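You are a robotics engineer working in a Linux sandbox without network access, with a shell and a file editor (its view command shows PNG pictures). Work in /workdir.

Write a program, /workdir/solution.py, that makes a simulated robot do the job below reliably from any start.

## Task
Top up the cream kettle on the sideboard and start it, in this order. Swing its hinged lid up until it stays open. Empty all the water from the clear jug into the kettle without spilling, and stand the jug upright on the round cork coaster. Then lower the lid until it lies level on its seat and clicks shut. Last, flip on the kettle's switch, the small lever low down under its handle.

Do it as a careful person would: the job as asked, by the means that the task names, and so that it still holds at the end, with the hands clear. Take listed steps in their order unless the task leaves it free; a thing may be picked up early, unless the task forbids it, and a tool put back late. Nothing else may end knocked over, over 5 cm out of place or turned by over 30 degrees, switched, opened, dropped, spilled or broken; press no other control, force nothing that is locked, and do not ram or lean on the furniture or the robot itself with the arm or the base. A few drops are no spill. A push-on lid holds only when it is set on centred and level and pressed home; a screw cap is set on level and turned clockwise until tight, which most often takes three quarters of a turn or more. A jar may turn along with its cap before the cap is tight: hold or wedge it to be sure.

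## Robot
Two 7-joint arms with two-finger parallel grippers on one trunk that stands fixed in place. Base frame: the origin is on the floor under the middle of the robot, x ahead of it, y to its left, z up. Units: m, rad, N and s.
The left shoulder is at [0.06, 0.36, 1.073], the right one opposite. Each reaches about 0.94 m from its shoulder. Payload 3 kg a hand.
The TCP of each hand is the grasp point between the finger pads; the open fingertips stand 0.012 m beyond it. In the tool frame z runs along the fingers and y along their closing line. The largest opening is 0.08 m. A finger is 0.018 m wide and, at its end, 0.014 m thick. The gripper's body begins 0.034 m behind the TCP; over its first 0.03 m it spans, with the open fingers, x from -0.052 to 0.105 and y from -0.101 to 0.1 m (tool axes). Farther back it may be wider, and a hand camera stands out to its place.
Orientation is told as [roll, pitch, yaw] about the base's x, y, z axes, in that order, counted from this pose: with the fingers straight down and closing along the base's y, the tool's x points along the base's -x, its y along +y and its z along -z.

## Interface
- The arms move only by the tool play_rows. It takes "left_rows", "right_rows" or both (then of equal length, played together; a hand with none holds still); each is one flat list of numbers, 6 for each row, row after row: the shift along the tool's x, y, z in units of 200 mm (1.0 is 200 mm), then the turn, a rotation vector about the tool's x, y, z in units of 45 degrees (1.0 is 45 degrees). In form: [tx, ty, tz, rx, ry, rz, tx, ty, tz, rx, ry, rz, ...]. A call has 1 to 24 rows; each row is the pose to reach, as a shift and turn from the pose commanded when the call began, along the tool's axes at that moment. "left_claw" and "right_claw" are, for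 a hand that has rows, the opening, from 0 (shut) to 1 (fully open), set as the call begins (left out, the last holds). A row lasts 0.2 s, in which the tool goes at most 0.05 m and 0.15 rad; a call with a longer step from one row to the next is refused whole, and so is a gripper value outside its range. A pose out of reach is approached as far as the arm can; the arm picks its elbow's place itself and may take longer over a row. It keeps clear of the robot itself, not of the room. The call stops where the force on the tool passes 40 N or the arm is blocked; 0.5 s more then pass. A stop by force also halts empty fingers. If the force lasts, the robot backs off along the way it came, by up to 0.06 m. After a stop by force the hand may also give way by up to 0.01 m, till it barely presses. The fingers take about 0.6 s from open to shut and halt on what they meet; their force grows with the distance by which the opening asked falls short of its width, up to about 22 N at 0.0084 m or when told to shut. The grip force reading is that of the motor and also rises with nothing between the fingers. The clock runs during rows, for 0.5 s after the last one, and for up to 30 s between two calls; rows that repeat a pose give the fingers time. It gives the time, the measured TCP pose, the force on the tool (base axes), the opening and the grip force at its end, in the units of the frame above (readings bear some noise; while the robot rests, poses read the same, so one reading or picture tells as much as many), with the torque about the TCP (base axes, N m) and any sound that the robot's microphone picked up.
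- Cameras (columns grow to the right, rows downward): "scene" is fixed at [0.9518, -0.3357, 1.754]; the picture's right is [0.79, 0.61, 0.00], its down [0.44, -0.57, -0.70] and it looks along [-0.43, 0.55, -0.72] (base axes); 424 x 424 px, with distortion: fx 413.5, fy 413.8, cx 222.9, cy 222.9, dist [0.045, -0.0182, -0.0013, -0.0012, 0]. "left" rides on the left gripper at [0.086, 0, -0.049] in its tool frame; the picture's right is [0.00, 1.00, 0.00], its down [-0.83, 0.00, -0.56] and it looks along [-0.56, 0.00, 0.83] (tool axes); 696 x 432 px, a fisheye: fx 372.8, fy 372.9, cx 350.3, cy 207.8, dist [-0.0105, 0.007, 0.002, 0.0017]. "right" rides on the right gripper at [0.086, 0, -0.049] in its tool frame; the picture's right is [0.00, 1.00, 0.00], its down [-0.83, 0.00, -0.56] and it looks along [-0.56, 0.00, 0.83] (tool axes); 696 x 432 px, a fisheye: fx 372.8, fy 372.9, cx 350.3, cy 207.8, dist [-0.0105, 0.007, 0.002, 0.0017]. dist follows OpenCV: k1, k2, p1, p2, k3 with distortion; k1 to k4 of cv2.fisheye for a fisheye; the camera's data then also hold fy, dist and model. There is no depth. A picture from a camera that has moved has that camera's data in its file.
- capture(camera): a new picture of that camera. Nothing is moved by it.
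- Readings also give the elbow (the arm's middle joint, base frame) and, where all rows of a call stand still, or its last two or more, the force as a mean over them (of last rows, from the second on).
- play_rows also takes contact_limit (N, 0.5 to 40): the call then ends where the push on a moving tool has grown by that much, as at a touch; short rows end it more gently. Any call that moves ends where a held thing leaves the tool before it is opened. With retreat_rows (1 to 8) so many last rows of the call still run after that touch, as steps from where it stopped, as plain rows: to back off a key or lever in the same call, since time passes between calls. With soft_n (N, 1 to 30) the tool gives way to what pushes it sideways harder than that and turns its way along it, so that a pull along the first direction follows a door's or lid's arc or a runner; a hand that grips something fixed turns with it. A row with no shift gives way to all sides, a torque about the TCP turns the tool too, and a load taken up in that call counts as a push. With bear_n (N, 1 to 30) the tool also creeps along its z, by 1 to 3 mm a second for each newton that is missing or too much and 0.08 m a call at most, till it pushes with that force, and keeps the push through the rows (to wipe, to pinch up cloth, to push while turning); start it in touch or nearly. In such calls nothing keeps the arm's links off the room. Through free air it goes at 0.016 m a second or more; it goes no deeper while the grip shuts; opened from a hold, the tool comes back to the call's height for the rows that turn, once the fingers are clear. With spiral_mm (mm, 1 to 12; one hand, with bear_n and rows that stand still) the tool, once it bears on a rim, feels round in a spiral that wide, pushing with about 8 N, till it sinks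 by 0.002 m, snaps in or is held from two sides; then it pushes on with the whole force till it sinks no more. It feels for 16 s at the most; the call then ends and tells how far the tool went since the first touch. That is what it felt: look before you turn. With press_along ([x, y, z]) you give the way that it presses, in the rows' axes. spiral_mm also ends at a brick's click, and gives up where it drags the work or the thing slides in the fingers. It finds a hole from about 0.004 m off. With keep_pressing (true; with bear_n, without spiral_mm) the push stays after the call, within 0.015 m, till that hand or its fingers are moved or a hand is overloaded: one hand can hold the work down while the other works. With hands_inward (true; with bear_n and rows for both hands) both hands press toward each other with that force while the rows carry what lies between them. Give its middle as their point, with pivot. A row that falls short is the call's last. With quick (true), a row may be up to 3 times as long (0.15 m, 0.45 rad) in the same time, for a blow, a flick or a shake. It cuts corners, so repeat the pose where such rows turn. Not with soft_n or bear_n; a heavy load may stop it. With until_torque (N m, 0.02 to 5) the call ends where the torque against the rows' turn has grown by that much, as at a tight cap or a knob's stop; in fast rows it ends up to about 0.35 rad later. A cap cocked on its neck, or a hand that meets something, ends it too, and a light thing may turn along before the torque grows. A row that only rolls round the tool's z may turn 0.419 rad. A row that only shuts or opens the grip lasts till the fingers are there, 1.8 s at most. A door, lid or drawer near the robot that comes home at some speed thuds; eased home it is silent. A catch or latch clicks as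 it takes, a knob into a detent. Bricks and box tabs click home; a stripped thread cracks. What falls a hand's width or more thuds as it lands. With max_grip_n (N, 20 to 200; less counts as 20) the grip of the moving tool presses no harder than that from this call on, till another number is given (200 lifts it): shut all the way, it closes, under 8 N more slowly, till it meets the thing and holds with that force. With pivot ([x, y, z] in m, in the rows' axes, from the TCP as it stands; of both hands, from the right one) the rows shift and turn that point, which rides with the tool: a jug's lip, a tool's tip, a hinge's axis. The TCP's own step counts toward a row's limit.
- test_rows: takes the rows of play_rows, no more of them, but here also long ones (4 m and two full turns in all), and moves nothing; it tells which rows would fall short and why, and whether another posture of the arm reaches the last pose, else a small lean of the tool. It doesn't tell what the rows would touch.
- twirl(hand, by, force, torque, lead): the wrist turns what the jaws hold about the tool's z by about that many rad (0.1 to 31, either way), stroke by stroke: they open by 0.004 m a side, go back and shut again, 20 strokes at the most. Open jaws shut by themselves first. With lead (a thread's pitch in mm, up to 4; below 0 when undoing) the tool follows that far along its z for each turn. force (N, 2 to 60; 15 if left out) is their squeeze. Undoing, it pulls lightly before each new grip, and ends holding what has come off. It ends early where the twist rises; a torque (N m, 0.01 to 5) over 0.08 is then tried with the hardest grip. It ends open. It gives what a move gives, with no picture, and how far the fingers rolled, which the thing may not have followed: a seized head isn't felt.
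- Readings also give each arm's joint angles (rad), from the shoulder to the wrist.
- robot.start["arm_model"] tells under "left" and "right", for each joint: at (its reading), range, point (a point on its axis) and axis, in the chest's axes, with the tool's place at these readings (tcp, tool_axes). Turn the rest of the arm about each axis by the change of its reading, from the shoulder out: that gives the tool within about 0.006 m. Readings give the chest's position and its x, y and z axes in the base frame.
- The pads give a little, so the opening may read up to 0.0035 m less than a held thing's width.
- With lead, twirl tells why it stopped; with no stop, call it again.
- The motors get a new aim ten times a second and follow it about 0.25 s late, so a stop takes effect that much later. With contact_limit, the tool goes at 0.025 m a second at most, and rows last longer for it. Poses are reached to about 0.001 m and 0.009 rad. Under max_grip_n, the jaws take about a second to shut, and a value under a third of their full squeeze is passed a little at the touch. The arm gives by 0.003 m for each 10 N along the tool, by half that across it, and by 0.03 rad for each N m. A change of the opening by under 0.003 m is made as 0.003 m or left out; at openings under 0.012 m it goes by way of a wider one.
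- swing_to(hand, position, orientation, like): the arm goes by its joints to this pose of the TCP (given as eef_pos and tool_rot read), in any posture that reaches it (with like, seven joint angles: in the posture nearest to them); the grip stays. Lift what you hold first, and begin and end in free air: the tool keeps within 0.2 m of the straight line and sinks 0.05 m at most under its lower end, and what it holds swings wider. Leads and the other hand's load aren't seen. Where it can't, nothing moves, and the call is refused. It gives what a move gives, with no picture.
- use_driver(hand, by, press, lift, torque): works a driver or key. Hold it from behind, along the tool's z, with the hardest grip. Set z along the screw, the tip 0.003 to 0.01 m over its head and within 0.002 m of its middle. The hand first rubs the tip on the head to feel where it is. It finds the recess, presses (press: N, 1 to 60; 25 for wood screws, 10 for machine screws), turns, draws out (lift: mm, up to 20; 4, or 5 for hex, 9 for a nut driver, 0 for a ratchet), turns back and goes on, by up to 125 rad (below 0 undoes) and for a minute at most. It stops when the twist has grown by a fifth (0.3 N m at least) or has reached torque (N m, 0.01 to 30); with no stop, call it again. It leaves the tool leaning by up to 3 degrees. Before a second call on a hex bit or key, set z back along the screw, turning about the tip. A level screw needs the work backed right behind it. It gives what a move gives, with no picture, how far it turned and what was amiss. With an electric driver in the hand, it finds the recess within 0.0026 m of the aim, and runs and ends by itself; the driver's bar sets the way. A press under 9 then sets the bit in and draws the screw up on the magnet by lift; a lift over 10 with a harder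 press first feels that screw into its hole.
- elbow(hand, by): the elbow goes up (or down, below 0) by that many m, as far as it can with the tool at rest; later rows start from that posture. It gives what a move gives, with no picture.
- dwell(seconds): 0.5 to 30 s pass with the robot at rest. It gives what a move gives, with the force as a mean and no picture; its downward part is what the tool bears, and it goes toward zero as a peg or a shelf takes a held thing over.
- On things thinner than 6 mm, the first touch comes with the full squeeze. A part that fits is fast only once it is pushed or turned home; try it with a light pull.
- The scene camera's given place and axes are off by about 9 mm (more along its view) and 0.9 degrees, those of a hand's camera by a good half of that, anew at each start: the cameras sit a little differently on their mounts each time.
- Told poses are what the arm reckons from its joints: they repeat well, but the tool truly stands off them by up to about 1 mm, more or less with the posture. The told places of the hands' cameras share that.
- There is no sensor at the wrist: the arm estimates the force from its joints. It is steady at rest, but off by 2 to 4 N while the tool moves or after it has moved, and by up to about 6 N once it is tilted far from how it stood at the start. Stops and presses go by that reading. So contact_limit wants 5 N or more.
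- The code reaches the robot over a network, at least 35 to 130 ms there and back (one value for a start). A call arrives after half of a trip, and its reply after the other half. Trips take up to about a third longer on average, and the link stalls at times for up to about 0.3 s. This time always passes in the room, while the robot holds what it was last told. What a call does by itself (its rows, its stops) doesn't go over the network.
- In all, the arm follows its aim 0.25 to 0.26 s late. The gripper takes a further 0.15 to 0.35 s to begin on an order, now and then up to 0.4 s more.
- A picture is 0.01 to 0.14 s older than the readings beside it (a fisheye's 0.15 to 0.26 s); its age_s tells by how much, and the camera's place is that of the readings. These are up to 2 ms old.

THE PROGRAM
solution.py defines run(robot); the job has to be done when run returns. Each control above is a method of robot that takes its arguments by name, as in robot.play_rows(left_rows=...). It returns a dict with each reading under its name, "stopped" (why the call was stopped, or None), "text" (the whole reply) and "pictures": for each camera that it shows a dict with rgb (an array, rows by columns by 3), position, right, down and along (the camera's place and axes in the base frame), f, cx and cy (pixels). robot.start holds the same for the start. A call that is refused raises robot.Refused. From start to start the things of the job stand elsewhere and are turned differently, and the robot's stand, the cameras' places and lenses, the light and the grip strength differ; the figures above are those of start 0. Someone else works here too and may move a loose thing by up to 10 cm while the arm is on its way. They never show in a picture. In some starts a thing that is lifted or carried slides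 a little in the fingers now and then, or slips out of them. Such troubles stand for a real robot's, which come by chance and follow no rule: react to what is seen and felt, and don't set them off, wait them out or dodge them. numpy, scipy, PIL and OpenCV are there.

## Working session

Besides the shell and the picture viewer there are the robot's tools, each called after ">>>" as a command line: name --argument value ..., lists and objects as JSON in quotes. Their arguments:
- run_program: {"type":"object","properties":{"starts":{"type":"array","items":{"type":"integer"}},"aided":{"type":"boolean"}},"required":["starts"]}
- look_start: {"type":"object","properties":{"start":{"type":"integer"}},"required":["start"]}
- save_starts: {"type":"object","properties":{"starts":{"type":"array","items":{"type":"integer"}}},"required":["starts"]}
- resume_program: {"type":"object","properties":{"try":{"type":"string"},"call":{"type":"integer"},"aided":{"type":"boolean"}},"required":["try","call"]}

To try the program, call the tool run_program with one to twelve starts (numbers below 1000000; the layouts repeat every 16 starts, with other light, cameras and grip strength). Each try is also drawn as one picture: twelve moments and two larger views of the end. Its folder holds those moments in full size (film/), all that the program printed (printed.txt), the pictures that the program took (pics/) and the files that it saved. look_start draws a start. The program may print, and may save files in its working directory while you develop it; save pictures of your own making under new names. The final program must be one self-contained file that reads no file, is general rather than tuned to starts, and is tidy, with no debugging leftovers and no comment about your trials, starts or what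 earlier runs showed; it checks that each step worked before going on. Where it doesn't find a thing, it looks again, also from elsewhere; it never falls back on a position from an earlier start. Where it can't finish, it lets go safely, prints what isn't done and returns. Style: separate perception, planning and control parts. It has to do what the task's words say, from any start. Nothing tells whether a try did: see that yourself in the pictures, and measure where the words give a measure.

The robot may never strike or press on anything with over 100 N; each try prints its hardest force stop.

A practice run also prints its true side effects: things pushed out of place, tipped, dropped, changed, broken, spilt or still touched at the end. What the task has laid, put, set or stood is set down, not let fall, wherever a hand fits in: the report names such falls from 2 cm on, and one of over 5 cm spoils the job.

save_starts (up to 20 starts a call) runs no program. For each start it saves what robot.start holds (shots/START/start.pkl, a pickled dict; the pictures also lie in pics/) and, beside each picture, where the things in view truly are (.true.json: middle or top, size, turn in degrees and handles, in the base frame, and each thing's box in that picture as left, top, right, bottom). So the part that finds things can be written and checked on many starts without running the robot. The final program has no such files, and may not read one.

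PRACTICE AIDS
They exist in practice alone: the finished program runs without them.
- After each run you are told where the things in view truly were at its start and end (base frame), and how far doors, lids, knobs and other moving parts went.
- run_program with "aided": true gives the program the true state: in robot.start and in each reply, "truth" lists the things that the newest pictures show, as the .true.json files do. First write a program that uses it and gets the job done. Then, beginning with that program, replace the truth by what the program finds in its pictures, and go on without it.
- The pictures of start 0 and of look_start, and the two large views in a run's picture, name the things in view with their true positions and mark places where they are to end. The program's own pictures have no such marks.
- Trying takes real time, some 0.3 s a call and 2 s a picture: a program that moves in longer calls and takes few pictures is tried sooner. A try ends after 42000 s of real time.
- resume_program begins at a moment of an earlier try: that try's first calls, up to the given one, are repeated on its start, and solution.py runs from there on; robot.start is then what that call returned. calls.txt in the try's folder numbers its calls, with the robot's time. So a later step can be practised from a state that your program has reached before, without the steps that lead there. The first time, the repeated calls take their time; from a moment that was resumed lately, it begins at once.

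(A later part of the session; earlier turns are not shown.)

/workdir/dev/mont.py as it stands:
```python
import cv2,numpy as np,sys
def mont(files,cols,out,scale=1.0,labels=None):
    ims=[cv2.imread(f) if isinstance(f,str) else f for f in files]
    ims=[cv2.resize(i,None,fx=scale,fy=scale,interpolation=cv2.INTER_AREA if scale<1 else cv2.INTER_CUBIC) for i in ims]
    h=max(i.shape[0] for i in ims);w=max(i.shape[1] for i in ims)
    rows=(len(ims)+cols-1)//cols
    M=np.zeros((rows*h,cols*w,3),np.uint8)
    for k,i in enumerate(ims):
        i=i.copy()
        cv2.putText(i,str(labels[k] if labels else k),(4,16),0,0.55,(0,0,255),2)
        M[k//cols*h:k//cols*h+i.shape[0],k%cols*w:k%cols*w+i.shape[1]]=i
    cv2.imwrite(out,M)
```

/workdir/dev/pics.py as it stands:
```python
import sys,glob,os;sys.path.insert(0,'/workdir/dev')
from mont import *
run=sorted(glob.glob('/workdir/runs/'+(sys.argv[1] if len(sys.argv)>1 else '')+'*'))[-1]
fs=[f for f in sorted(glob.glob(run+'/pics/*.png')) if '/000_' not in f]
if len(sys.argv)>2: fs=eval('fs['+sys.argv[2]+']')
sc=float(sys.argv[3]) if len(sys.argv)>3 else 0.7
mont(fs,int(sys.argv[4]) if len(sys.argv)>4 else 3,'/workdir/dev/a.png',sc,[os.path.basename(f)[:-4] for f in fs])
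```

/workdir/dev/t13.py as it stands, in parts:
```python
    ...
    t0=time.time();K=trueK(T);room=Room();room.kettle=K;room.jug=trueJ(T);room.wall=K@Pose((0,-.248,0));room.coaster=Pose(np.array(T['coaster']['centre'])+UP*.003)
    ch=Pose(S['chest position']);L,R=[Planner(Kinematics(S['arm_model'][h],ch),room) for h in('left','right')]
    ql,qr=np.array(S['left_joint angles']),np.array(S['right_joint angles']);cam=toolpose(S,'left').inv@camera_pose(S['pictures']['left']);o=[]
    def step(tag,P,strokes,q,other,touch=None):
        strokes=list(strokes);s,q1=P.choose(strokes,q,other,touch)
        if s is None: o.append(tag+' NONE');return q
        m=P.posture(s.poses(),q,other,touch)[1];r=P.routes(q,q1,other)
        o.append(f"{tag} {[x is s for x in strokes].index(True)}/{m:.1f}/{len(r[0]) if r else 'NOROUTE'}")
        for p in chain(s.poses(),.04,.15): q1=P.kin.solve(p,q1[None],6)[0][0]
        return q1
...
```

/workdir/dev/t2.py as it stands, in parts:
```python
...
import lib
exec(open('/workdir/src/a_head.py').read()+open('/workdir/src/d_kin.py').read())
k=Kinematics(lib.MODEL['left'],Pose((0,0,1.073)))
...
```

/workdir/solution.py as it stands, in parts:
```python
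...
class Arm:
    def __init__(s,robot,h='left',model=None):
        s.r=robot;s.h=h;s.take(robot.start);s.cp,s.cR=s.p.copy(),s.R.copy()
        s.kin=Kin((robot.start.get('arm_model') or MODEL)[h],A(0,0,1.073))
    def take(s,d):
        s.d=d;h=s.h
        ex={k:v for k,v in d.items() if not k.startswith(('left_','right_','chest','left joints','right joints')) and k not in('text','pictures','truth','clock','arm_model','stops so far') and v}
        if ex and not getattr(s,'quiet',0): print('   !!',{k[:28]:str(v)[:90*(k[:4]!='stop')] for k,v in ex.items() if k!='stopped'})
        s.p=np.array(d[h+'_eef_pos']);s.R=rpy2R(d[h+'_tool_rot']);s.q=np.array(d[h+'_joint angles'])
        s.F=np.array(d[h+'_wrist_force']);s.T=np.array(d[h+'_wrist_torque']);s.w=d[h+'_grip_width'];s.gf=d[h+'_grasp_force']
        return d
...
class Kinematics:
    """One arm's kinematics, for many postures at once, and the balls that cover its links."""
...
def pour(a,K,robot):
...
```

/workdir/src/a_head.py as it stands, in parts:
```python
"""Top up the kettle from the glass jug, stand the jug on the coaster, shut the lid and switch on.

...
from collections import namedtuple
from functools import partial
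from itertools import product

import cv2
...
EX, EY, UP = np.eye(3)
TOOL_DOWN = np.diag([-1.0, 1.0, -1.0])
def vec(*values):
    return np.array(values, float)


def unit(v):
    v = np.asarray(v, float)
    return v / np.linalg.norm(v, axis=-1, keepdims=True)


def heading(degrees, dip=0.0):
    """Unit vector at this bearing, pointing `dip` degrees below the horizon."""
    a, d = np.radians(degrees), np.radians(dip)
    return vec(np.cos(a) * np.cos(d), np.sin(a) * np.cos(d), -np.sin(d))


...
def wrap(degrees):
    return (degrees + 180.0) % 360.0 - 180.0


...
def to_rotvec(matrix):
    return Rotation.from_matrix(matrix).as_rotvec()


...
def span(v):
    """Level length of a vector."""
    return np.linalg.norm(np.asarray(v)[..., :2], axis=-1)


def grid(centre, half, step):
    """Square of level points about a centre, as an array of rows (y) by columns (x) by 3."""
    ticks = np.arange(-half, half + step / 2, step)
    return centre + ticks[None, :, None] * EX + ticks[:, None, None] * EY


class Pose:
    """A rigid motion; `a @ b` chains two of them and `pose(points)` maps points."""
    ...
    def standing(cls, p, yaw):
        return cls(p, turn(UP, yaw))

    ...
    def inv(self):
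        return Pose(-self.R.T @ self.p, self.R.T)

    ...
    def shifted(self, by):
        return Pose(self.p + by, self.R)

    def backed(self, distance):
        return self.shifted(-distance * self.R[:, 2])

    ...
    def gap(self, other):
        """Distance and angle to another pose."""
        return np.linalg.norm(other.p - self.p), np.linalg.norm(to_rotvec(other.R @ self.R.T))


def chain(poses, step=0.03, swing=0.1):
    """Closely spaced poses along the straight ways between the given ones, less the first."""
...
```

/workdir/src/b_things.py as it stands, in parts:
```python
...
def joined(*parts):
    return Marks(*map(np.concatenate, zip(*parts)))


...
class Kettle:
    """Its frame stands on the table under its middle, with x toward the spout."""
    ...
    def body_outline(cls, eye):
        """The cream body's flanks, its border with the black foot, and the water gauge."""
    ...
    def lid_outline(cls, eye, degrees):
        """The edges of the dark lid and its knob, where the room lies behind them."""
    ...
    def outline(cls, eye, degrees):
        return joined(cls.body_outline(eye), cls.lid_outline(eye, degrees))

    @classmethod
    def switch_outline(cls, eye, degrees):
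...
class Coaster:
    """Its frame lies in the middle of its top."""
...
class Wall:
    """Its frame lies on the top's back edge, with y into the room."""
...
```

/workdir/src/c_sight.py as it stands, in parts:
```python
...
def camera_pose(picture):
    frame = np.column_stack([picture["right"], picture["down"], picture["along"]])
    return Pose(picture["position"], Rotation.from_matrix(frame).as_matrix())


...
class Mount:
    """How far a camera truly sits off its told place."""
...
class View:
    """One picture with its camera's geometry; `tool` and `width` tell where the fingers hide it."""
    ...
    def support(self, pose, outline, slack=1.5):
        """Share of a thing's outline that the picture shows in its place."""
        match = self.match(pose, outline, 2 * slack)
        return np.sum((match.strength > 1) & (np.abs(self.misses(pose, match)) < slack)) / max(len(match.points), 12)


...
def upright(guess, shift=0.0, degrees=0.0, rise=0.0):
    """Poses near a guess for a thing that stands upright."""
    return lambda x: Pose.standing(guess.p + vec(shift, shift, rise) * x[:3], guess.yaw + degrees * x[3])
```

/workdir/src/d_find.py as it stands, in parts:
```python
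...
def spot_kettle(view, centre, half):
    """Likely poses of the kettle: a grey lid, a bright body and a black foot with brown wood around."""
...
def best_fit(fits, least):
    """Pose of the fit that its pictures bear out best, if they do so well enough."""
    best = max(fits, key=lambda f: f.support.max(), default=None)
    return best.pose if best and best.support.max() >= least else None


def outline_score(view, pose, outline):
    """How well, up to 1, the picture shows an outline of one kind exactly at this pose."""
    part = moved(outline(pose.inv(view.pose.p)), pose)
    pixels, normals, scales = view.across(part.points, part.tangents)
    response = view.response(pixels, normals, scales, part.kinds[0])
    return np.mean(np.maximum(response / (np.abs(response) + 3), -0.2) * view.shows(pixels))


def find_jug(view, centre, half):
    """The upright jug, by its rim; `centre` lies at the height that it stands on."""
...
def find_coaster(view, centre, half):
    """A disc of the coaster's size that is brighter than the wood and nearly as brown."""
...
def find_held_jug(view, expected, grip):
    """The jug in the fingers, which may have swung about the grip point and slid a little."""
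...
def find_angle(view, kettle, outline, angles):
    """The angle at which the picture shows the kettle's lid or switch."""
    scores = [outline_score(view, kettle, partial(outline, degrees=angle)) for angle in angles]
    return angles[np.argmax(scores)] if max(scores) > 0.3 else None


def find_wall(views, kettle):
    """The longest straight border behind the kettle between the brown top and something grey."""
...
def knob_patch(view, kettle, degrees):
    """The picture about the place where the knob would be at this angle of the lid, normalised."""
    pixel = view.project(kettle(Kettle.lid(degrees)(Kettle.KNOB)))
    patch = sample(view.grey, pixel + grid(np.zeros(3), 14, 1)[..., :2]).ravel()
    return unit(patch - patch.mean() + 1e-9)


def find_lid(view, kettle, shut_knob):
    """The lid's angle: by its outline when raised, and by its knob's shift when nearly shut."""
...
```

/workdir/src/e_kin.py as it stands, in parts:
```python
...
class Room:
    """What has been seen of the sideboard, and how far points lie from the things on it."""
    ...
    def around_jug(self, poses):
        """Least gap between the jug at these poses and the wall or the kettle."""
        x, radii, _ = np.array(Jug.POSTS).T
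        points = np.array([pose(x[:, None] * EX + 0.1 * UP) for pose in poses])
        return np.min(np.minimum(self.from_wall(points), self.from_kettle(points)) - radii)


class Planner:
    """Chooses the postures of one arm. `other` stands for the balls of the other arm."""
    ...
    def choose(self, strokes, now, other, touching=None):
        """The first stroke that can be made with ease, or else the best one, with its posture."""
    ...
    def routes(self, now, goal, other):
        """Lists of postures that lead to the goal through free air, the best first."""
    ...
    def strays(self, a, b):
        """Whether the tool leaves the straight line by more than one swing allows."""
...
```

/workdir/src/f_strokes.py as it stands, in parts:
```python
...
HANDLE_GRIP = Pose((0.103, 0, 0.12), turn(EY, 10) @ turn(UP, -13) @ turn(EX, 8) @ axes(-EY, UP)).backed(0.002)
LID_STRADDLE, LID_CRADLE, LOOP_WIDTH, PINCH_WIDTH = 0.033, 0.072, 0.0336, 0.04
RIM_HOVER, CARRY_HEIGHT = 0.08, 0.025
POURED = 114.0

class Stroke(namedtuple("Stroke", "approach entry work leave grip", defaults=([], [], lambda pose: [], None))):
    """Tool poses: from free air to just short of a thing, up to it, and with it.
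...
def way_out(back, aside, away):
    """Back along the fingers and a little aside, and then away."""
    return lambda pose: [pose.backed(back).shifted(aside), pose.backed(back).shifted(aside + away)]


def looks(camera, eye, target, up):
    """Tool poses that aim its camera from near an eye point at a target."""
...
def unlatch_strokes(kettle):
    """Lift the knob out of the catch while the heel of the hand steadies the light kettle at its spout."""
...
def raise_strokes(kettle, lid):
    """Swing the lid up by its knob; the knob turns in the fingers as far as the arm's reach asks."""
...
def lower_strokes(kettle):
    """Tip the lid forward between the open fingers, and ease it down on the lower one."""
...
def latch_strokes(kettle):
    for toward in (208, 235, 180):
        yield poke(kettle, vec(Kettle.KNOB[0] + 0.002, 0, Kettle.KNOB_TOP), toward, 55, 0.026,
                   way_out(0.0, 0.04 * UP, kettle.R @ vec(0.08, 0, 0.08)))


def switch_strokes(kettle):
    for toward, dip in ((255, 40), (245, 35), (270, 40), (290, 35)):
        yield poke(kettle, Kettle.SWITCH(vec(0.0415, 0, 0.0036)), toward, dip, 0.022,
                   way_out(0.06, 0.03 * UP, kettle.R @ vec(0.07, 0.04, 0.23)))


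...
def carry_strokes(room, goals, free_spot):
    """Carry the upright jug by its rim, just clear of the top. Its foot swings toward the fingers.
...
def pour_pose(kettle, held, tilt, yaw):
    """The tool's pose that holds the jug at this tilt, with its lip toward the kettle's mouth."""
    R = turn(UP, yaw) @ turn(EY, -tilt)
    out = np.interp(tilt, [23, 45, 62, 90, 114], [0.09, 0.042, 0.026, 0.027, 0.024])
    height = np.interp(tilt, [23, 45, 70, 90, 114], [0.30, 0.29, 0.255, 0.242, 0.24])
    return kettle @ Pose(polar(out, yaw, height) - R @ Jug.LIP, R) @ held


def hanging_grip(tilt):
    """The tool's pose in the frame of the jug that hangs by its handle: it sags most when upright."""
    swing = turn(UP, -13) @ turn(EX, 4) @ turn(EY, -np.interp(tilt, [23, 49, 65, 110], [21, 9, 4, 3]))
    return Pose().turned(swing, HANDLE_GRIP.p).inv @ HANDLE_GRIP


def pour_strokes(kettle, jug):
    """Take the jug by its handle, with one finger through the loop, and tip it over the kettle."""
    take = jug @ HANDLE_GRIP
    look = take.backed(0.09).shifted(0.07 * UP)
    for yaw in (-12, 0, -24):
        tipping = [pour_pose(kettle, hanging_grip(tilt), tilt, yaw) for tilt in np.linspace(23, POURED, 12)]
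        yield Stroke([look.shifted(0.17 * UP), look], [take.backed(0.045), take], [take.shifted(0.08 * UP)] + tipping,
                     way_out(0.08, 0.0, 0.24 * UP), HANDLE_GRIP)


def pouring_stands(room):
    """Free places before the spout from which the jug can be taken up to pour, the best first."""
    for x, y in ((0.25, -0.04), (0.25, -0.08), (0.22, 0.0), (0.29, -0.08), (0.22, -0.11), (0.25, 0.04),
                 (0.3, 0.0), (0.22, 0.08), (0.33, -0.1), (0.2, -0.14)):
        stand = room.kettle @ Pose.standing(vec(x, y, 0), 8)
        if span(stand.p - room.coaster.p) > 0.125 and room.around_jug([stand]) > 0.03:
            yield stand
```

```bash
cd /workdir && python3 - <<'EOF'
f='/workdir/src/f_strokes.py'
s=open(f).read()
i=s.index("def pour_strokes")
s=s[:i]+'''def pour_strokes(kettle, jug):
    """Take the jug by its handle, with one finger through the loop, tip it over the kettle and bring it back."""
    take = jug @ HANDLE_GRIP
    look = take.backed(0.09).shifted(0.07 * UP)
    there = [take.shifted(0.08 * UP)] + [pour_pose(kettle, hanging_grip(tilt), tilt, POUR_YAW)
                                        for tilt in (23, 34, 46, 62, 78, 96, POURED)]
    yield Stroke([look.shifted(0.17 * UP), look], [take.backed(0.045), take], there + there[-2::-1] + [take],
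                 way_out(0.08, 0.0, 0.24 * UP), HANDLE_GRIP)


def pouring_stands(room):
    """Free places before the spout from which the jug might be taken up to pour, the best first."""
    best = vec(0.26, -0.06, 0.0)
    for place in sorted(grid(best, 0.18, 0.03).reshape(-1, 3), key=lambda p: span((p - best) * vec(1.5, 1, 0))):
        stand = room.kettle @ Pose.standing(place, np.interp(place[1], [-0.05, 0.1], [8, 50]))
        if place[0] < 0.33 and span(stand.p - room.coaster.p) > 0.125 and room.around_jug([stand]) > 0.03:
            yield Pose.standing(vec(*stand.p[:2], TABLE), stand.yaw)


'''
s=s.replace("POURED = 114.0","POUR_YAW, POURED = -10.0, 114.0")
open(f,'w').write(s)
EOF
cat > src/g_control.py <<'EOF'
# ======================================================================================
# Control
# ======================================================================================

class Hitch(Exception):
    """Something went otherwise than planned; the step can be begun again."""


def expect(condition, otherwise):
    if not condition:
        raise Hitch(otherwise)


class Arm:
    """One arm with its gripper and camera. `aim` is the pose that it was last told."""

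    def __init__(self, robot, side, room):
        start = robot.start
        self.robot, self.side, self.other = robot, side, None
        self.read(start)
        self.aim = self.home = self.pose
        self.opening = self.width
        chest = Pose(start["chest position"], np.transpose(start["chest axes"]))
        self.planner = Planner(Kinematics(start["arm_model"][side], chest), room)
        self.camera = self.pose.inv @ camera_pose(start["pictures"][side])
        self.mount = Mount(0.004, 0.007)

    def read(self, reply):
        R = Rotation.from_euler("xyz", reply[self.side + "_tool_rot"]).as_matrix() @ TOOL_DOWN
        self.pose = Pose(reply[self.side + "_eef_pos"], R)
        self.joints = np.array(reply[self.side + "_joint angles"])
        self.width = reply[self.side + "_grip_width"]
        self.load = -reply[self.side + "_wrist_force"][2]
        self.clicked = "click" in str(reply.get("heard"))
        self.stopped = reply.get("stopped")

    def balls(self):
        return self.planner.kin.balls(self.joints[None])[0]

    def rest(self, seconds=0.5):
        self.read(self.robot.dwell(seconds=seconds))

    def look(self):
        self.rest()
        return View(self.robot.capture(camera=self.side)["pictures"][self.side], self.mount, self.pose, self.width)

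    def follow(self, poses, **options):
        """Play one row for each pose; False if the arm was stopped or fell short."""
        for first in range(0, len(poses), 24):
            part = poses[first:first + 24]
            steps = [self.aim.inv @ pose for pose in part]
            rows = np.concatenate([np.r_[step.p / 0.2, to_rotvec(step.R) / (np.pi / 4)] for step in steps])
            reply = self.robot.play_rows(**{self.side + "_rows": rows.tolist(),
                                            self.side + "_claw": min(self.opening / 0.08, 1.0)}, **options)
            self.read(reply)
            self.aim = part[-1]
            if self.stopped or any("out of reach" in key for key in reply):
                distance, angle = self.pose.gap(self.aim)
                self.aim = self.pose
                if self.stopped or distance > 0.008 or angle > 0.1:
                    return False
        return True

    def glide(self, poses, step=0.03, swing=0.1, **options):
        """Go through the poses on straight ways, by at most `step` and `swing` in a row."""
        return self.follow(chain([self.aim] + poses, step, swing), **options)

    def move(self, poses, step=0.03, swing=0.1, **options):
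        if not self.glide(poses, step, swing, **options):
            raise Hitch(self.stopped or "the arm fell short")

    def grip(self, opening):
        self.opening = opening
        self.follow([self.aim])

    def swing(self, pose, q, splits=3):
        """Go by the joints to a posture, in parts where one swing would take another way."""
        if splits and self.planner.strays(self.joints, q):
            halfway = (self.joints + q) / 2
            self.swing(self.planner.kin.pose(halfway), halfway, splits - 1)
            return self.swing(pose, q, splits - 1)
        orientation = Rotation.from_matrix(pose.R @ TOOL_DOWN).as_euler("xyz")
        self.read(self.robot.swing_to(hand=self.side, position=pose.p.tolist(), orientation=orientation.tolist(),
                                      like=q.tolist()))
        self.aim = self.pose if self.stopped else pose
        expect(not self.stopped, self.stopped)

    def can_make(self, strokes, touching):
        return self.planner.choose(strokes, self.joints, self.other.balls(), touching)[0] is not None

    def go_for(self, strokes, touching=None):
        """Swing to the beginning of one of the strokes, in a posture that serves all of it."""
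        stroke, q = self.planner.choose(strokes, self.joints, self.other.balls(), touching)
        expect(stroke, "the arm can't get there")
        for attempt in range(4):
            for route in self.planner.routes(self.joints, q, self.other.balls())[3 * attempt:][:1]:
                with suppress(self.robot.Refused):
                    for via in route[:-1]:
                        self.swing(self.planner.kin.pose(via), via)
                    self.swing(stroke.approach[0], q)
                    return stroke
        raise Hitch("there is no free way for the arm")

    def look_from(self, eye, target, up=UP):
        self.go_for(looks(self.camera, eye, target, up))
        return self.look()

    @contextmanager
    def making(self, strokes, touching, opening):
        """Approach for one of the strokes; whatever comes of it, let go afterwards and withdraw."""
        stroke = self.go_for(strokes, touching)
        self.opening = opening
        self.move(stroke.approach[1:])
        hover = self.aim
        try:
            yield stroke
        finally:
            if self.aim is hover:
                self.glide(stroke.approach[-2::-1])
            else:
                if self.opening < opening:
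                    self.grip(opening)
                clear, away = stroke.leave(self.aim)
                self.glide([clear], 0.007)
                self.glide([away])


class Job:
    """The steps of the job. Each one looks how things stand, does what is next, and tells if it is done."""

    CLOSE_WATCH = vec(-0.15, 0.34, 0.38), vec(0.08, 0.0, 0.2)
    FAR_WATCH = vec(-0.3, 0.4, 0.4), vec(0.0, 0.0, 0.12)

    def __init__(self, robot):
        self.robot, self.room = robot, Room()
        self.hand, self.watcher = Arm(robot, "left", self.room), Arm(robot, "right", self.room)
        self.hand.other, self.watcher.other = self.watcher, self.hand
        self.shoulder = vec(*self.hand.planner.column.p[:2], TABLE)
        self.watch_post = self.CLOSE_WATCH
        self.surveyed = self.shut_knob = self.stand = None
        self.emptied = False

    # ---- Looking

    def scene_view(self):
        return View(self.robot.capture(camera="scene")["pictures"]["scene"], Mount(0.007, 0.012))

    def overviews(self):
        """Wide pictures, each with the middle of the ground that it covers."""
        yield self.scene_view(), self.shoulder + 0.5 * EX
        for degrees in (0, -30, 35, 70):
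            middle = self.shoulder + 0.65 * heading(degrees)
            with suppress(Hitch):
                yield self.hand.look_from(self.shoulder + 0.42 * heading(degrees) + 0.6 * UP, middle + 0.1 * UP), middle

    def search_kettle(self, outline):
        """The kettle's rough pose, and the close picture that bears it out."""
        for view, middle in self.overviews():
            for guess in spot_kettle(view, middle, 0.55):
                if 0.4 < span(guess.p - self.shoulder) < 1.0:
                    with suppress(Hitch):
                        eye = guess.p + 0.22 * unit(self.shoulder - guess.p) + 0.46 * UP
                        close = self.hand.look_from(eye, guess.p + 0.14 * UP)
                        poses = spot_kettle(close, guess.p, 0.15)[:1]
                        poses += [Pose(pose.p, (self.room.kettle or guess).R) for pose in poses]
                        pose = best_fit([fit([close], outline, upright(p, 0.02, 3, 0.01), (12, 6, 3)) for p in poses], 0.6)
                        if pose:
                            return Pose.standing(vec(*pose.p[:2], TABLE), pose.yaw), [view, close]
        raise Hitch("the kettle isn't to be seen")

    def survey_kettle(self):
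        """Measure the kettle from three sides, which also shows how the hands' cameras are mounted."""
        room = self.room
        outline = partial(Kettle.outline, degrees=room.lid)
        rough, (overview, first) = self.search_kettle(outline)
        room.kettle, room.wall = rough, room.wall or find_wall([overview, first], rough)
        self.watcher.go_for(looks(self.watcher.camera, *rough(self.watch_post), UP))
        views = [first, self.hand.look_from(rough(vec(0.12, 0.24, 0.38)), rough(0.11 * UP)),
                 self.hand.look_from(rough(vec(0.2, -0.04, 0.46)), rough(0.14 * UP), -rough.R[:, 1])]
        seen = fit(views, outline, upright(rough, 0.02, 10, 0.001), (20, 10, 5, 3, 3), [self.hand.mount])
        expect(seen.support.min() > 0.55, "the pictures of the kettle don't agree")
        room.kettle = seen.pose
        self.sight_watcher()
        self.surveyed = seen.pose

    def sight_watcher(self):
        """Set the watching camera's mount by the kettle."""
        view = self.watcher.look()
        seen = fit([view], Kettle.body_outline, upright(self.room.kettle), (20, 10, 5, 3), [view.mount])
        if seen.support[0] < 0.55:
            self.surveyed = None
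            raise Hitch("the watching camera doesn't show the kettle in its place")
        if self.shut_knob is None:
            self.shut_knob = knob_patch(view, self.room.kettle, 0.0)

    def watch_kettle(self, tolerance=np.inf):
        """A picture by the watching camera; the kettle's pose is brought up to date by it."""
        view = self.watcher.look()
        seen = fit([view], Kettle.body_outline, upright(self.room.kettle, 0.004, 3), (8, 4, 3))
        if seen.support[0] < 0.45 or span(seen.pose.p - self.surveyed.p) > 0.008:
            self.surveyed = None
            raise Hitch("the kettle isn't where it was")
        distance, angle = seen.pose.gap(self.room.kettle)
        if distance > 0.0015 or angle > 0.03:
            self.room.kettle = seen.pose
            expect(distance + 0.05 * angle < tolerance, "the kettle has shifted")
        return view

    def lid_angle(self):
        angle = find_lid(self.watch_kettle(), self.room.kettle, self.shut_knob)
        if angle is None:
            self.surveyed = None
            raise Hitch("the lid isn't to be seen")
        self.room.lid = angle
        return angle

    def note_jug(self, pose):
        raised = self.room.coaster and span(pose.p - self.room.coaster.p) < 0.08
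        self.room.jug = Pose.standing(vec(*pose.p[:2], TABLE + Coaster.HEIGHT * bool(raised)), pose.yaw)

    def survey_top(self):
        """Look down on the sideboard from one place after another until the jug and the coaster are found."""
        room = self.room
        kettle_x, shoulder_x = room.wall.inv([room.kettle.p, self.shoulder])[:, 0]
        places = [kettle_x + np.copysign(offset, shoulder_x - kettle_x) for offset in (0.3, 0.46, 0.16, 0.6)]
        if room.jug:
            places.insert(0, room.wall.inv(room.jug.p)[0])
        jug = coaster = None
        for y, x in product((0.36, 0.26), places):
            with suppress(Hitch):
                view = self.hand.look_from(*room.wall([(x, y, 0.54), (x, y - 0.08, 0.2)]), -room.wall.R[:, 1])
                if not room.jug:
                    room.wall = fit([view], Wall.outline, upright(room.wall, 0.03, 5), (30, 12, 4)).pose
                middle = room.wall(vec(x, 0.24, Coaster.HEIGHT / 2))
                jug, coaster = find_jug(view, middle, 0.24) or jug, find_coaster(view, middle, 0.27) or coaster
            if jug and coaster:
                room.coaster = coaster
                return self.note_jug(jug)
        raise Hitch("the coaster isn't to be seen" if jug else "the jug isn't to be seen standing")

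    def sight_jug(self):
        """Look at the jug from close by; gives the small motion from where it was thought to be."""
        thought = self.room.jug
        seen = find_jug(self.hand.look(), thought.p, 0.03)
        expect(seen, "the jug isn't where it was")
        self.note_jug(seen)
        distance, angle = self.room.jug.gap(thought)
        expect(distance < 0.015 and angle < 0.2, "the jug has shifted")
        return self.room.jug @ thought.inv

    # ---- The jug

    def take_up(self, stroke, least, most):
        """Close in on the jug, shut the fingers on a part of it that is so wide, and give the lifted pose."""
        hand, shift = self.hand, self.sight_jug()
        hand.move([shift @ stroke.entry[0]], 0.015)
        hand.move([shift @ stroke.entry[1]], 0.005, contact_limit=7)
        hand.grip(0.0)
        expect(least < hand.width < most, "the fingers missed the jug")
        return shift @ stroke.work[0]

    def set_down(self, height, push):
        """Sink until the top pushes back; the jug should stand when the tool is at the given height."""
        hand = self.hand
        if hand.width > 0.002:
            hand.glide([hand.aim.shifted((height - 0.005 - hand.aim.p[2]) * UP)], 0.003, contact_limit=push)

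    def carry(self, goals, aim=lambda goal: goal):
        """Carry the jug to one of the goals; `aim` may put the goal right just before the jug is set down."""
        hand, room = self.hand, self.room
        with hand.making(carry_strokes(room, goals, self.stand.p), "jug", PINCH_WIDTH) as stroke:
            lifted = self.take_up(stroke, 0.002, 0.009)
            goal = Pose(goals[0].p, (stroke.work[-1] @ stroke.grip.inv).R)
            try:
                hand.move([lifted], 0.005)
                hand.move(stroke.work[1:], 0.015, 0.08)
                expect(hand.width > 0.002, "the jug has left the fingers")
                correction = aim(goal).p - goal.p
                hand.move([hand.aim.shifted(correction)], 0.01)
            finally:
                self.set_down(TABLE + stroke.grip.p[2], 7)
            room.jug = goal.shifted(correction)

    def ready_jug(self):
        """Stand the jug where it is out of the way of the lid and can be taken up to pour."""
        room = self.room
        if self.stand and all(np.less(room.jug.gap(self.stand), (0.02, 0.2))):
            return
        found, self.stand = room.jug, None
        for room.jug in pouring_stands(room):
            if (self.hand.can_make(pour_strokes(room.kettle, room.jug), "jug")
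                    and (room.lid > 10 or self.hand.can_make(unlatch_strokes(room.kettle), "kettle"))):
                self.stand = room.jug
                break
        room.jug = found
        expect(self.stand, "there is no free place for the jug")
        self.carry([self.stand])
        self.sight_jug()

    def tip_jug(self, grip):
        """Tip the jug by stages, each aimed anew by where the watching camera shows it in the fingers."""
        hand, room = self.hand, self.room
        tilt, yaw, unseen = 46.0, POUR_YAW, 0
        try:
            for _ in range(16):
                view = self.watch_kettle()
                expect(find_angle(view, room.kettle, Kettle.lid_outline, np.arange(65.0, 88.0, 0.5)), "the lid isn't open")
                jug = find_held_jug(view, hand.aim @ grip.inv, hand.aim.p)
                unseen = 0 if jug else unseen + 1
                expect(unseen < 3 and hand.width > 0.005, "the jug isn't to be seen in the hand")
                if jug:
                    grip, tilt = jug.inv @ hand.aim, jug.tilt
                    yaw = np.clip((room.kettle.inv @ jug).yaw, POUR_YAW - 12, POUR_YAW + 12)
                if tilt > POURED - 3:
                    hand.rest(4.0)
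                    self.emptied = True
                    return grip
                stage = np.interp(tilt, [45, 66, 92, 100], [14, 7, 8, 14])
                rate = np.interp(tilt, [55, 68, 92, 100], [1.5, 0.4, 0.4, 0.8])
                poses = [pour_pose(room.kettle, grip, t, yaw) for t in np.linspace(tilt, min(tilt + stage, POURED), 4)]
                hand.move(poses, 0.004, np.radians(rate))
            raise Hitch("the jug doesn't tip far enough")
        finally:
            hand.glide([pour_pose(room.kettle, grip, t, yaw) for t in np.arange(tilt, 50, -6)], 0.015, 0.06)

    # ---- The steps

    def open_lid(self):
        hand, room = self.hand, self.room
        angle = self.lid_angle()
        if angle > Kettle.STAYS:
            return True
        self.ready_jug()
        strokes = unlatch_strokes(room.kettle) if angle < Kettle.AJAR / 2 else raise_strokes(room.kettle, angle)
        with hand.making(strokes, "kettle", PINCH_WIDTH) as stroke:
            self.watch_kettle(0.002)
            hand.move(stroke.entry, 0.008)
            hand.grip(0.0)
            expect(abs(hand.width - Kettle.KNOB_WIDTH) < 0.005, "the fingers missed the knob")
            hand.follow(stroke.work)
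        return False

    def empty_jug(self):
        hand, room = self.hand, self.room
        if self.emptied or not self.open_lid():
            return self.emptied
        self.ready_jug()
        with hand.making(pour_strokes(room.kettle, room.jug), "jug", LOOP_WIDTH) as stroke:
            lifted, grip = self.take_up(stroke, 0.011, 0.023), stroke.grip
            way_back = [lifted]
            try:
                hand.move([lifted], 0.008)
                hand.move(stroke.work[1:2], 0.015)
                expect(hand.width > 0.005, "the jug has left the fingers")
                way_back.insert(0, stroke.work[1])
                hand.move(stroke.work[2:4], 0.01, 0.05)
                grip = self.tip_jug(hanging_grip(46))
            finally:
                if hand.width > 0.005:
                    hand.glide(way_back, 0.015, 0.06)
                self.set_down(TABLE + grip.p[2], 16)
        return True

    def put_jug_on_coaster(self):
        room = self.room

        def over_coaster(goal):
            seen = find_coaster(self.hand.look(), goal.p, 0.03)
            return Pose(seen.p, goal.R) if seen else goal

        self.survey_top()
        if span(room.jug.p - room.coaster.p) < 0.012:
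            return True
        self.carry([Pose.standing(room.coaster.p, room.wall.yaw + turned) for turned in (90, 135, 45)], over_coaster)
        return False

    def push_until_click(self, strokes, most):
        hand = self.hand
        with hand.making(strokes, "kettle", 0.0) as stroke:
            self.watch_kettle(0.004)
            hand.move(stroke.entry, 0.008)
            free = hand.load
            for pose in stroke.work:
                hand.move([pose], 0.001)
                if hand.clicked or free - hand.load > most:
                    break

    def shut_lid(self):
        hand = self.hand
        angle = self.lid_angle()
        if angle > 15:
            with hand.making(lower_strokes(self.room.kettle), "kettle", LID_STRADDLE) as stroke:
                self.watch_kettle(0.004)
                hand.move(stroke.entry, 0.01)
                hand.grip(LID_CRADLE)
                hand.move(stroke.work, 0.01)
        elif angle > Kettle.AJAR / 2:
            self.push_until_click(latch_strokes(self.room.kettle), 32)
        return angle <= Kettle.AJAR / 2

    def switch_on(self):
        if self.watch_post is self.CLOSE_WATCH:
            self.watcher.go_for(looks(self.watcher.camera, *self.room.kettle(self.FAR_WATCH), UP))
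            self.watch_post = self.FAR_WATCH
            self.sight_watcher()
        angle = find_angle(self.watch_kettle(), self.room.kettle, Kettle.switch_outline, np.arange(-5.0, 22.0))
        if angle is not None and angle > 0.6 * Kettle.SWITCH_ON:
            return True
        self.push_until_click(switch_strokes(self.room.kettle), 26)
        return False

    def complete(self, step, rounds=8):
        """Repeat a step until it is done; after a hitch, look at everything afresh."""
        fresh = self.room.jug is not None
        for _ in range(rounds):
            try:
                if not self.surveyed:
                    self.survey_kettle()
                if not fresh:
                    self.survey_top()
                    fresh = True
                if step():
                    return True
            except (Hitch, self.robot.Refused) as hitch:
                print("Hitch:", hitch)
                fresh = False
        return False

    def run(self):
        steps = {"open the lid": self.open_lid, "empty the jug into the kettle": self.empty_jug,
                 "stand the jug on the coaster": self.put_jug_on_coaster, "shut the lid": self.shut_lid,
                 "switch the kettle on": self.switch_on}
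        left = list(dropwhile(lambda name: self.complete(steps[name]), steps))
        with suppress(Hitch):
            self.hand.go_for([Stroke([self.hand.home])])
        print("Not done: " + ", ".join(left) + "." if left else "The kettle is topped up, shut and switched on.")


def run(robot):
    Job(robot).run()
EOF
python3 - <<'EOF'
f='/workdir/src/a_head.py'
s=open(f).read().replace("from itertools import product\n","from itertools import dropwhile, product\n").replace("from functools","from contextlib import contextmanager, suppress\nfrom functools");open(f,'w').write(s)
EOF
cat > dev/spy.py <<'EOF'


import time,traceback
_T={};_J=[None];_clock=[0]
_f=lambda v,n=0:','.join(f'{x:.{n}f}' for x in v)
def _tj():
    t=_T.get('water jug')
    return t and Pose.standing(np.array(t['centre'])*vec(1,1,0)-heading(t['yaw'])*0.025+UP*t['foot_top_z'][0],t['yaw'])
def _k(p): 
    K=_J[0].room.kettle;return 'None' if p is None else _f(K.inv(p.p)*1e3)+f'/{wrap(p.yaw-K.yaw):.0f}'
def _say(*a): print(f'{_clock[0]:.0f}',*a)
def _wrap(o,name,after):
    g=o[name] if isinstance(o,dict) else getattr(o,name)
    def w(*a,**k):
        r=g(*a,**k);after(r,*a,**k);return r
    o.__setitem__(name,w) if isinstance(o,dict) else setattr(o,name,w)
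def _read(r,s,d):
    _T.update({t['name']:t for t in d.get('truth',[])});_clock[0]=d['clock']
    x=[f'{k[:30]}:{str(v)[:110]}' for k,v in d.items() if v and (k in('stopped','heard') or 'out of reach' in k)]
    if x: _say('   !',*x,'load',s.load,'w',s.width,'z',round(s.pose.p[2]-TABLE,4))
_wrap(Arm,'read',_read)
_sup=[0]
_wrap(globals(),'best_fit',lambda r,f,l:_sup.__setitem__(0,_f(sorted([x.support.max() for x in f])[::-1][:3],2)))
_wrap(globals(),'fit',lambda r,v,o,p,re,m=():m and _say('calib',_f(r.pose.p,4),round(r.pose.yaw,1),_f(r.support,2),_f(m[0].values,1)) or (re==(8,4,3) and (r.support[0]<0.7 or span(r.pose.p-_J[0].room.kettle.p)>0.001) and _say('watch',_k(r.pose),_f(r.support,2))))
_wrap(globals(),'find_jug',lambda r,*a:_say('jug',_k(r),_sup[0],*(['true',_k(_tj())] if _tj() else [])))
_wrap(globals(),'find_coaster',lambda r,*a:_say('coaster',_k(r),_sup[0]))
_wrap(globals(),'find_lid',lambda r,v,k,p:_say('lid',r and round(r,1),round(max(knob_patch(v,k,a)@p for a in np.arange(-2,12,.2)),2),_T.get('kettle lid',{}).get('now','')))
_wrap(globals(),'find_angle',lambda r,v,k,o,A:o==Kettle.switch_outline and _say('switch',r,_f([outline_score(v,k,partial(o,degrees=a)) for a in (0,3,7,11,14,17)],2),_T.get('kettle switch',{}).get('now','')))
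_wrap(globals(),'find_held_jug',lambda r,*a:_say('held',r and f'tilt {r.tilt:.0f} yaw {wrap(r.yaw-_J[0].room.kettle.yaw):.0f} lip '+_f(_J[0].room.kettle.inv(r(Jug.LIP))*1e3)+' grip '+_f(r.inv(_J[0].hand.pose.p)*1e3),_sup[0][:4],'w',_J[0].hand.width,'L',_J[0].hand.load))
_wrap(Arm,'grip',lambda r,s,o:o==0 and _say('grip',s.width,'L',s.load))
_wrap(Arm,'go_for',lambda r,s,st,t=None:t and _say('>>',st.__name__,_f(s.joints,1)))
def run(robot):
    t=time.process_time();_J[0]=Job(robot)
    sw=robot.swing_to
    class R:
        def __getattr__(s,n): return getattr(robot,n)
        def swing_to(s,**k):
            try: return sw(**k)
            except robot.Refused as e: _say('REFUSED',str(e)[:200]);raise
    _J[0].hand.robot=_J[0].watcher.robot=R()
    _J[0].run();_say('cpu',round(time.process_time()-t))
EOF
cat > dev/mk.sh <<'EOF'
cd /workdir; cat src/*.py > solution.py; [ "$1" = final ] || cat dev/spy.py >> solution.py; [ -n "$2" ] && cat dev/$2.py >> solution.py; python3 -c "import ast;ast.parse(open('/workdir/solution.py').read())"; wc -l solution.py
EOF
chmod +x dev/mk.sh; dev/mk.sh
```

```text
1424 solution.py
```

>>> run_program --starts '[0]' --aided true

```text
start 0: the program ran to its end; ended at 119 s after 80 calls; force stops 0; side effects: none; picture: runs/026_start0/film.png
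truly, at the start (base frame, m): kettle lid middle [0.862, 0.14, 1.035], turned to -0.0 degrees (shut 0.0, open 82.0); water jug middle [0.751, 0.406, 0.925], turned -123.0 degrees; kettle middle [0.881, 0.12, 0.934], turned -45.0 degrees; coaster middle [0.603, 0.469, 0.823], turned 126.0 degrees; kettle switch middle [0.83, 0.035, 0.858], turned to 0.0 degrees (shut 0.0, open 14.0)
truly, at the end (base frame, m): kettle lid middle [0.861, 0.137, 1.038], turned to 2.8 degrees (shut 0.0, open 82.0); water jug middle [0.663, 0.364, 0.925], turned 154.0 degrees; kettle middle [0.881, 0.117, 0.934], turned -44.0 degrees; coaster middle [0.603, 0.469, 0.823], turned 126.0 degrees; kettle switch middle [0.831, 0.031, 0.858], turned to 0.0 degrees (shut 0.0, open 14.0); kettle base middle [0.859, 0.142, 0.831], turned -45.0 degrees
truly, parts that move: kettle lid turns from 0 (shut) to 82 (open) degrees: -0 at the start, -0 to 4.7 on the way, 2.8 at the end; kettle switch turns from 0 (shut) to 14 (open) degrees: 0 at the start, 0 to 0 on the way, 0 at the end; top sideboard drawer slides from 0 (shut) to 318 (open) mm: 0 at the start, 0 to 0 on the way, 0 at the end
21 calib 0.8562,0.1419,0.8207 145.2 0.97,0.71,0.94 0.5,-0.8,-1.2,-0.5,-0.8,0.0
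22 calib 0.8562,0.1419,0.8207 145.2 0.71 -0.6,-1.0,-1.5,0.2,0.8,0.5
25 jug 238,-178,-0/91 1.00,0.57,0.35 true 238,-182,-1/92
25 coaster 396,-122,5/-145 1.00,0.42,0.40
27 lid -0.0 1.0 -0.0
33 >> carry_strokes -1.9,-0.8,1.5,1.7,0.6,1.4,1.1
35 jug 239,-180,1/91 0.96,0.26,0.25 true 238,-182,-1/92
40 grip 0.005 L 0.6
52    ! stopped:stopped in row 7 (left hand): the force on the tool changed by as much as was asked; the commanded pose now li load 10.2 w 0.005 z 0.198
58 jug 263,-76,1/9 0.93,0.26,0.12 true 261,-76,-1/9
Hitch: the jug has shifted
63 jug 262,-73,0/9 1.00,0.60,0.40 true 261,-76,-1/9
63 coaster 396,-122,5/-145 0.85,0.40,0.29
66 lid -0.0 1.0 -0.0
72 >> unlatch_strokes -1.9,-0.8,1.7,1.7,1.8,0.9,1.8
77 grip 0.0231 L 3.4
86 watch -1,3,0/2 0.73
86 lid 3.0 0.99 2.8
Hitch: the arm can't get there
94 jug 260,-85,0/7 0.99,0.55,0.47 true 259,-87,-1/7
94 coaster 392,-138,5/-147 0.85,0.38,0.35
96 lid 2.8 0.99 2.8
Hitch: the arm can't get there
99 jug 260,-85,1/7 0.99,0.59,0.49 true 259,-87,-1/7
99 coaster 392,-138,5/-147 0.81,0.35,0.33
101 lid 2.8 0.99 2.8
Hitch: the arm can't get there
103 jug 260,-85,1/7 0.99,0.53,0.41 true 259,-87,-1/7
103 coaster 392,-138,5/-147 0.85,0.40,0.33
106 lid 2.8 0.99 2.8
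Hitch: the arm can't get there
108 jug 260,-85,1/7 0.99,0.59,0.53 true 259,-87,-1/7
108 coaster 392,-138,5/-147 0.81,0.40,0.33
110 lid 2.8 0.99 2.8
Hitch: the arm can't get there
113 jug 260,-85,1/7 0.99,0.54,0.41 true 259,-87,-1/7
113 coaster 392,-138,5/-147 0.83,0.38,0.35
115 lid 2.8 0.99 2.8
Hitch: the arm can't get there
Not done: open the lid, empty the jug into the kettle, stand the jug on the coaster, shut the lid, switch the kettle on.
119 cpu 15
```

```bash
cd /workdir && wc -l src/*.py && python3 dev/pics.py 026 :12 0.66 4
```

```text
  138 src/a_head.py
  164 src/b_things.py
  151 src/c_sight.py
  135 src/d_find.py
  189 src/e_kin.py
  166 src/f_strokes.py
  440 src/g_control.py
 1383 total
```

View /workdir/dev/a.png

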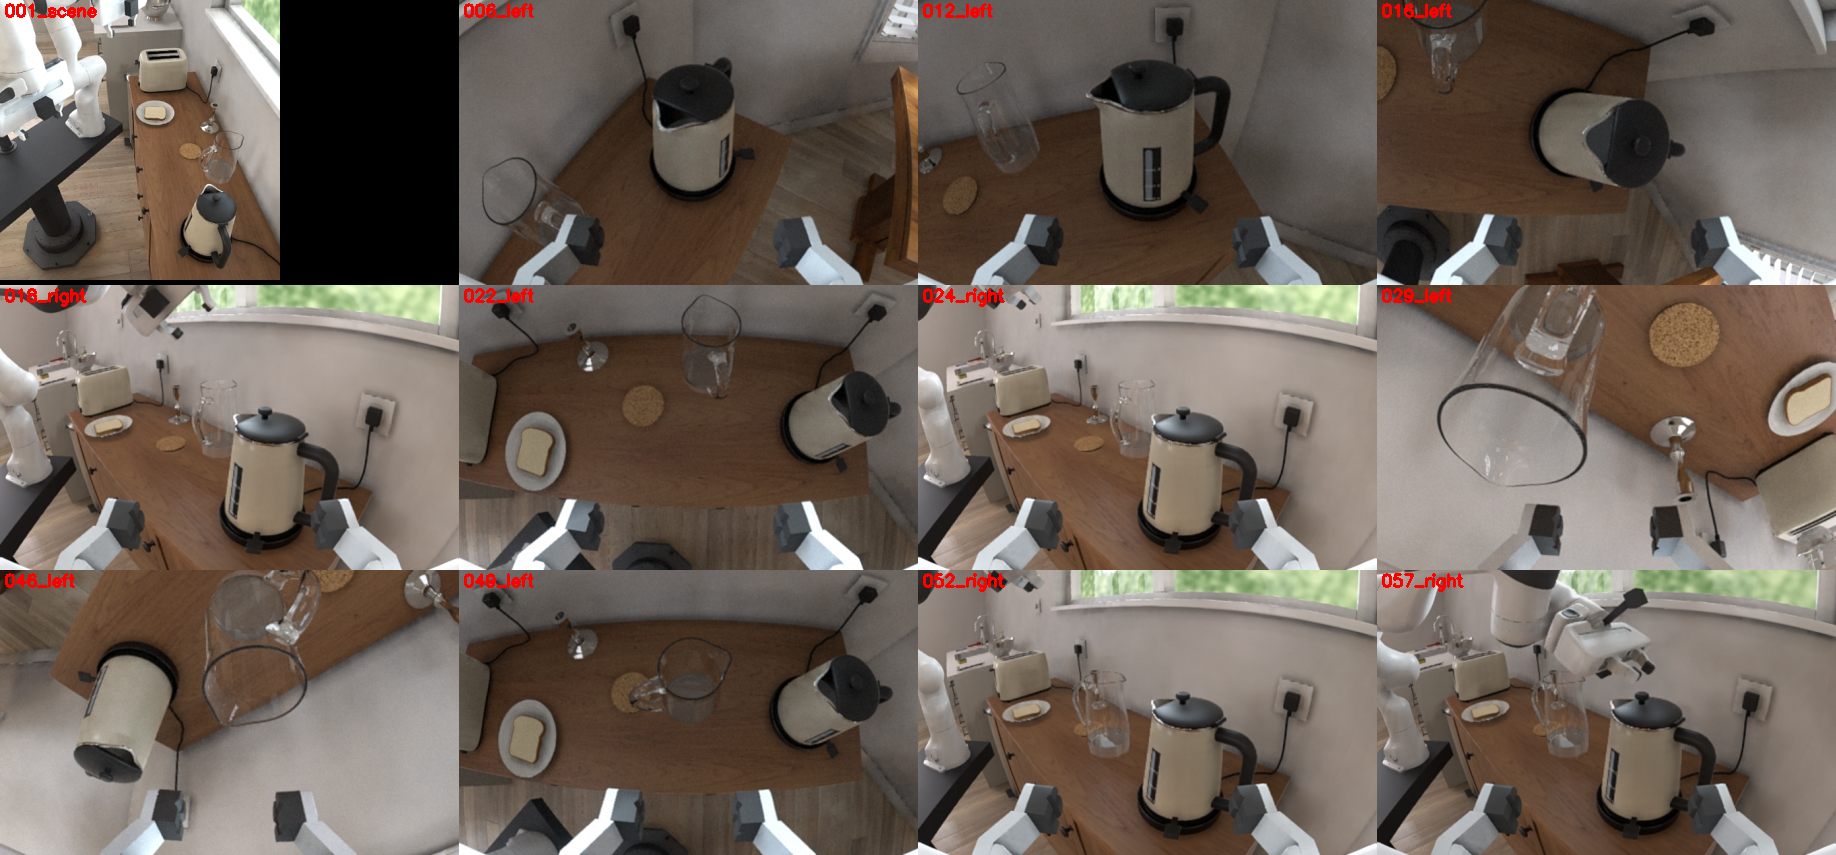

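```bash
cd /workdir && cat > dev/ed.py <<'EOF'
import glob
def sub(a,b):
    hit=[f for f in sorted(glob.glob('/workdir/src/*.py')) if a in open(f).read()]
    assert len(hit)==1,(hit,a);s=open(hit[0]).read();assert s.count(a)==1,('many',a);open(hit[0],'w').write(s.replace(a,b))
def between(a,z,b):
    hit=[f for f in sorted(glob.glob('/workdir/src/*.py')) if a in open(f).read()]
    assert len(hit)==1,(hit,a);s=open(hit[0]).read();assert s.count(a)==1,('many',a);i=s.index(a);j=s.index(z,i+len(a)) if z else len(s);open(hit[0],'w').write(s[:i]+b+s[j:])
EOF
cd dev && python3 - <<'EOF'
from ed import *
sub('''        return joined(cls.body_outline(eye), cls.lid_outline(eye, degrees))
''','''        switch = [cls.switch_outline(eye, 0.0)] if cls.SWITCH.p[:2] @ unit(eye[:2]) > -0.02 else []
        return joined(cls.body_outline(eye), cls.lid_outline(eye, degrees), *switch)
''')
sub('''def outline_score(''','''def find_kettle(views, outline, rough, mount):
    """Refine the kettle's pose with the camera's mount: first its place, then its turn, then both."""
    placed = fit(views, outline, upright(rough, 0.02), (20, 10, 5), [mount]).pose
    turned = max((fit(views, outline, upright(Pose.standing(placed.p, placed.yaw + by), 0.002, 3), (4, 3))
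                  for by in range(-12, 13, 4)), key=lambda f: f.support.sum()).pose
    return fit(views, outline, upright(turned, 0.005, 3, 0.001), (4, 3, 3), [mount])


def outline_score(''')
sub('''        seen = fit(views, outline, upright(rough, 0.02, 10, 0.001), (20, 10, 5, 3, 3), [self.hand.mount])
        expect(seen.support.min() > 0.55,''','''        seen = find_kettle(views, outline, rough, self.hand.mount)
        expect(seen.support.min() > 0.65,''')
between('''    def set_down(''','''    def carry(''','''    def set_down(self, height, relief):
        """Sink step by step until the top takes so many N off the hand, as it should at about this height."""
        hand = self.hand
        hand.rest()
        carried = hand.load
        for z in np.arange(min(height + 0.01, hand.aim.p[2]), height - 0.012, -0.003):
            if hand.width > 0.002 and carried - hand.load < relief:
                hand.glide([hand.aim.shifted((z - hand.aim.p[2]) * UP)], 0.004)

''')
EOF
cat >> spy.py <<'EOF'
_sd=Job.set_down
def _set_down(s,h,r):
    o=[];g=s.hand.glide
    def gl(*a,**k): x=g(*a,**k);o.append(f'{(s.hand.aim.p[2]-h)*1e3:.0f}:{s.hand.load:.1f}');return x
    s.hand.glide=gl;l=s.hand.load;_sd(s,h,r);del s.hand.glide;_say('down',l,*o)
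Job.set_down=_set_down
EOF
./mk.sh
```

```text
1442 solution.py
```

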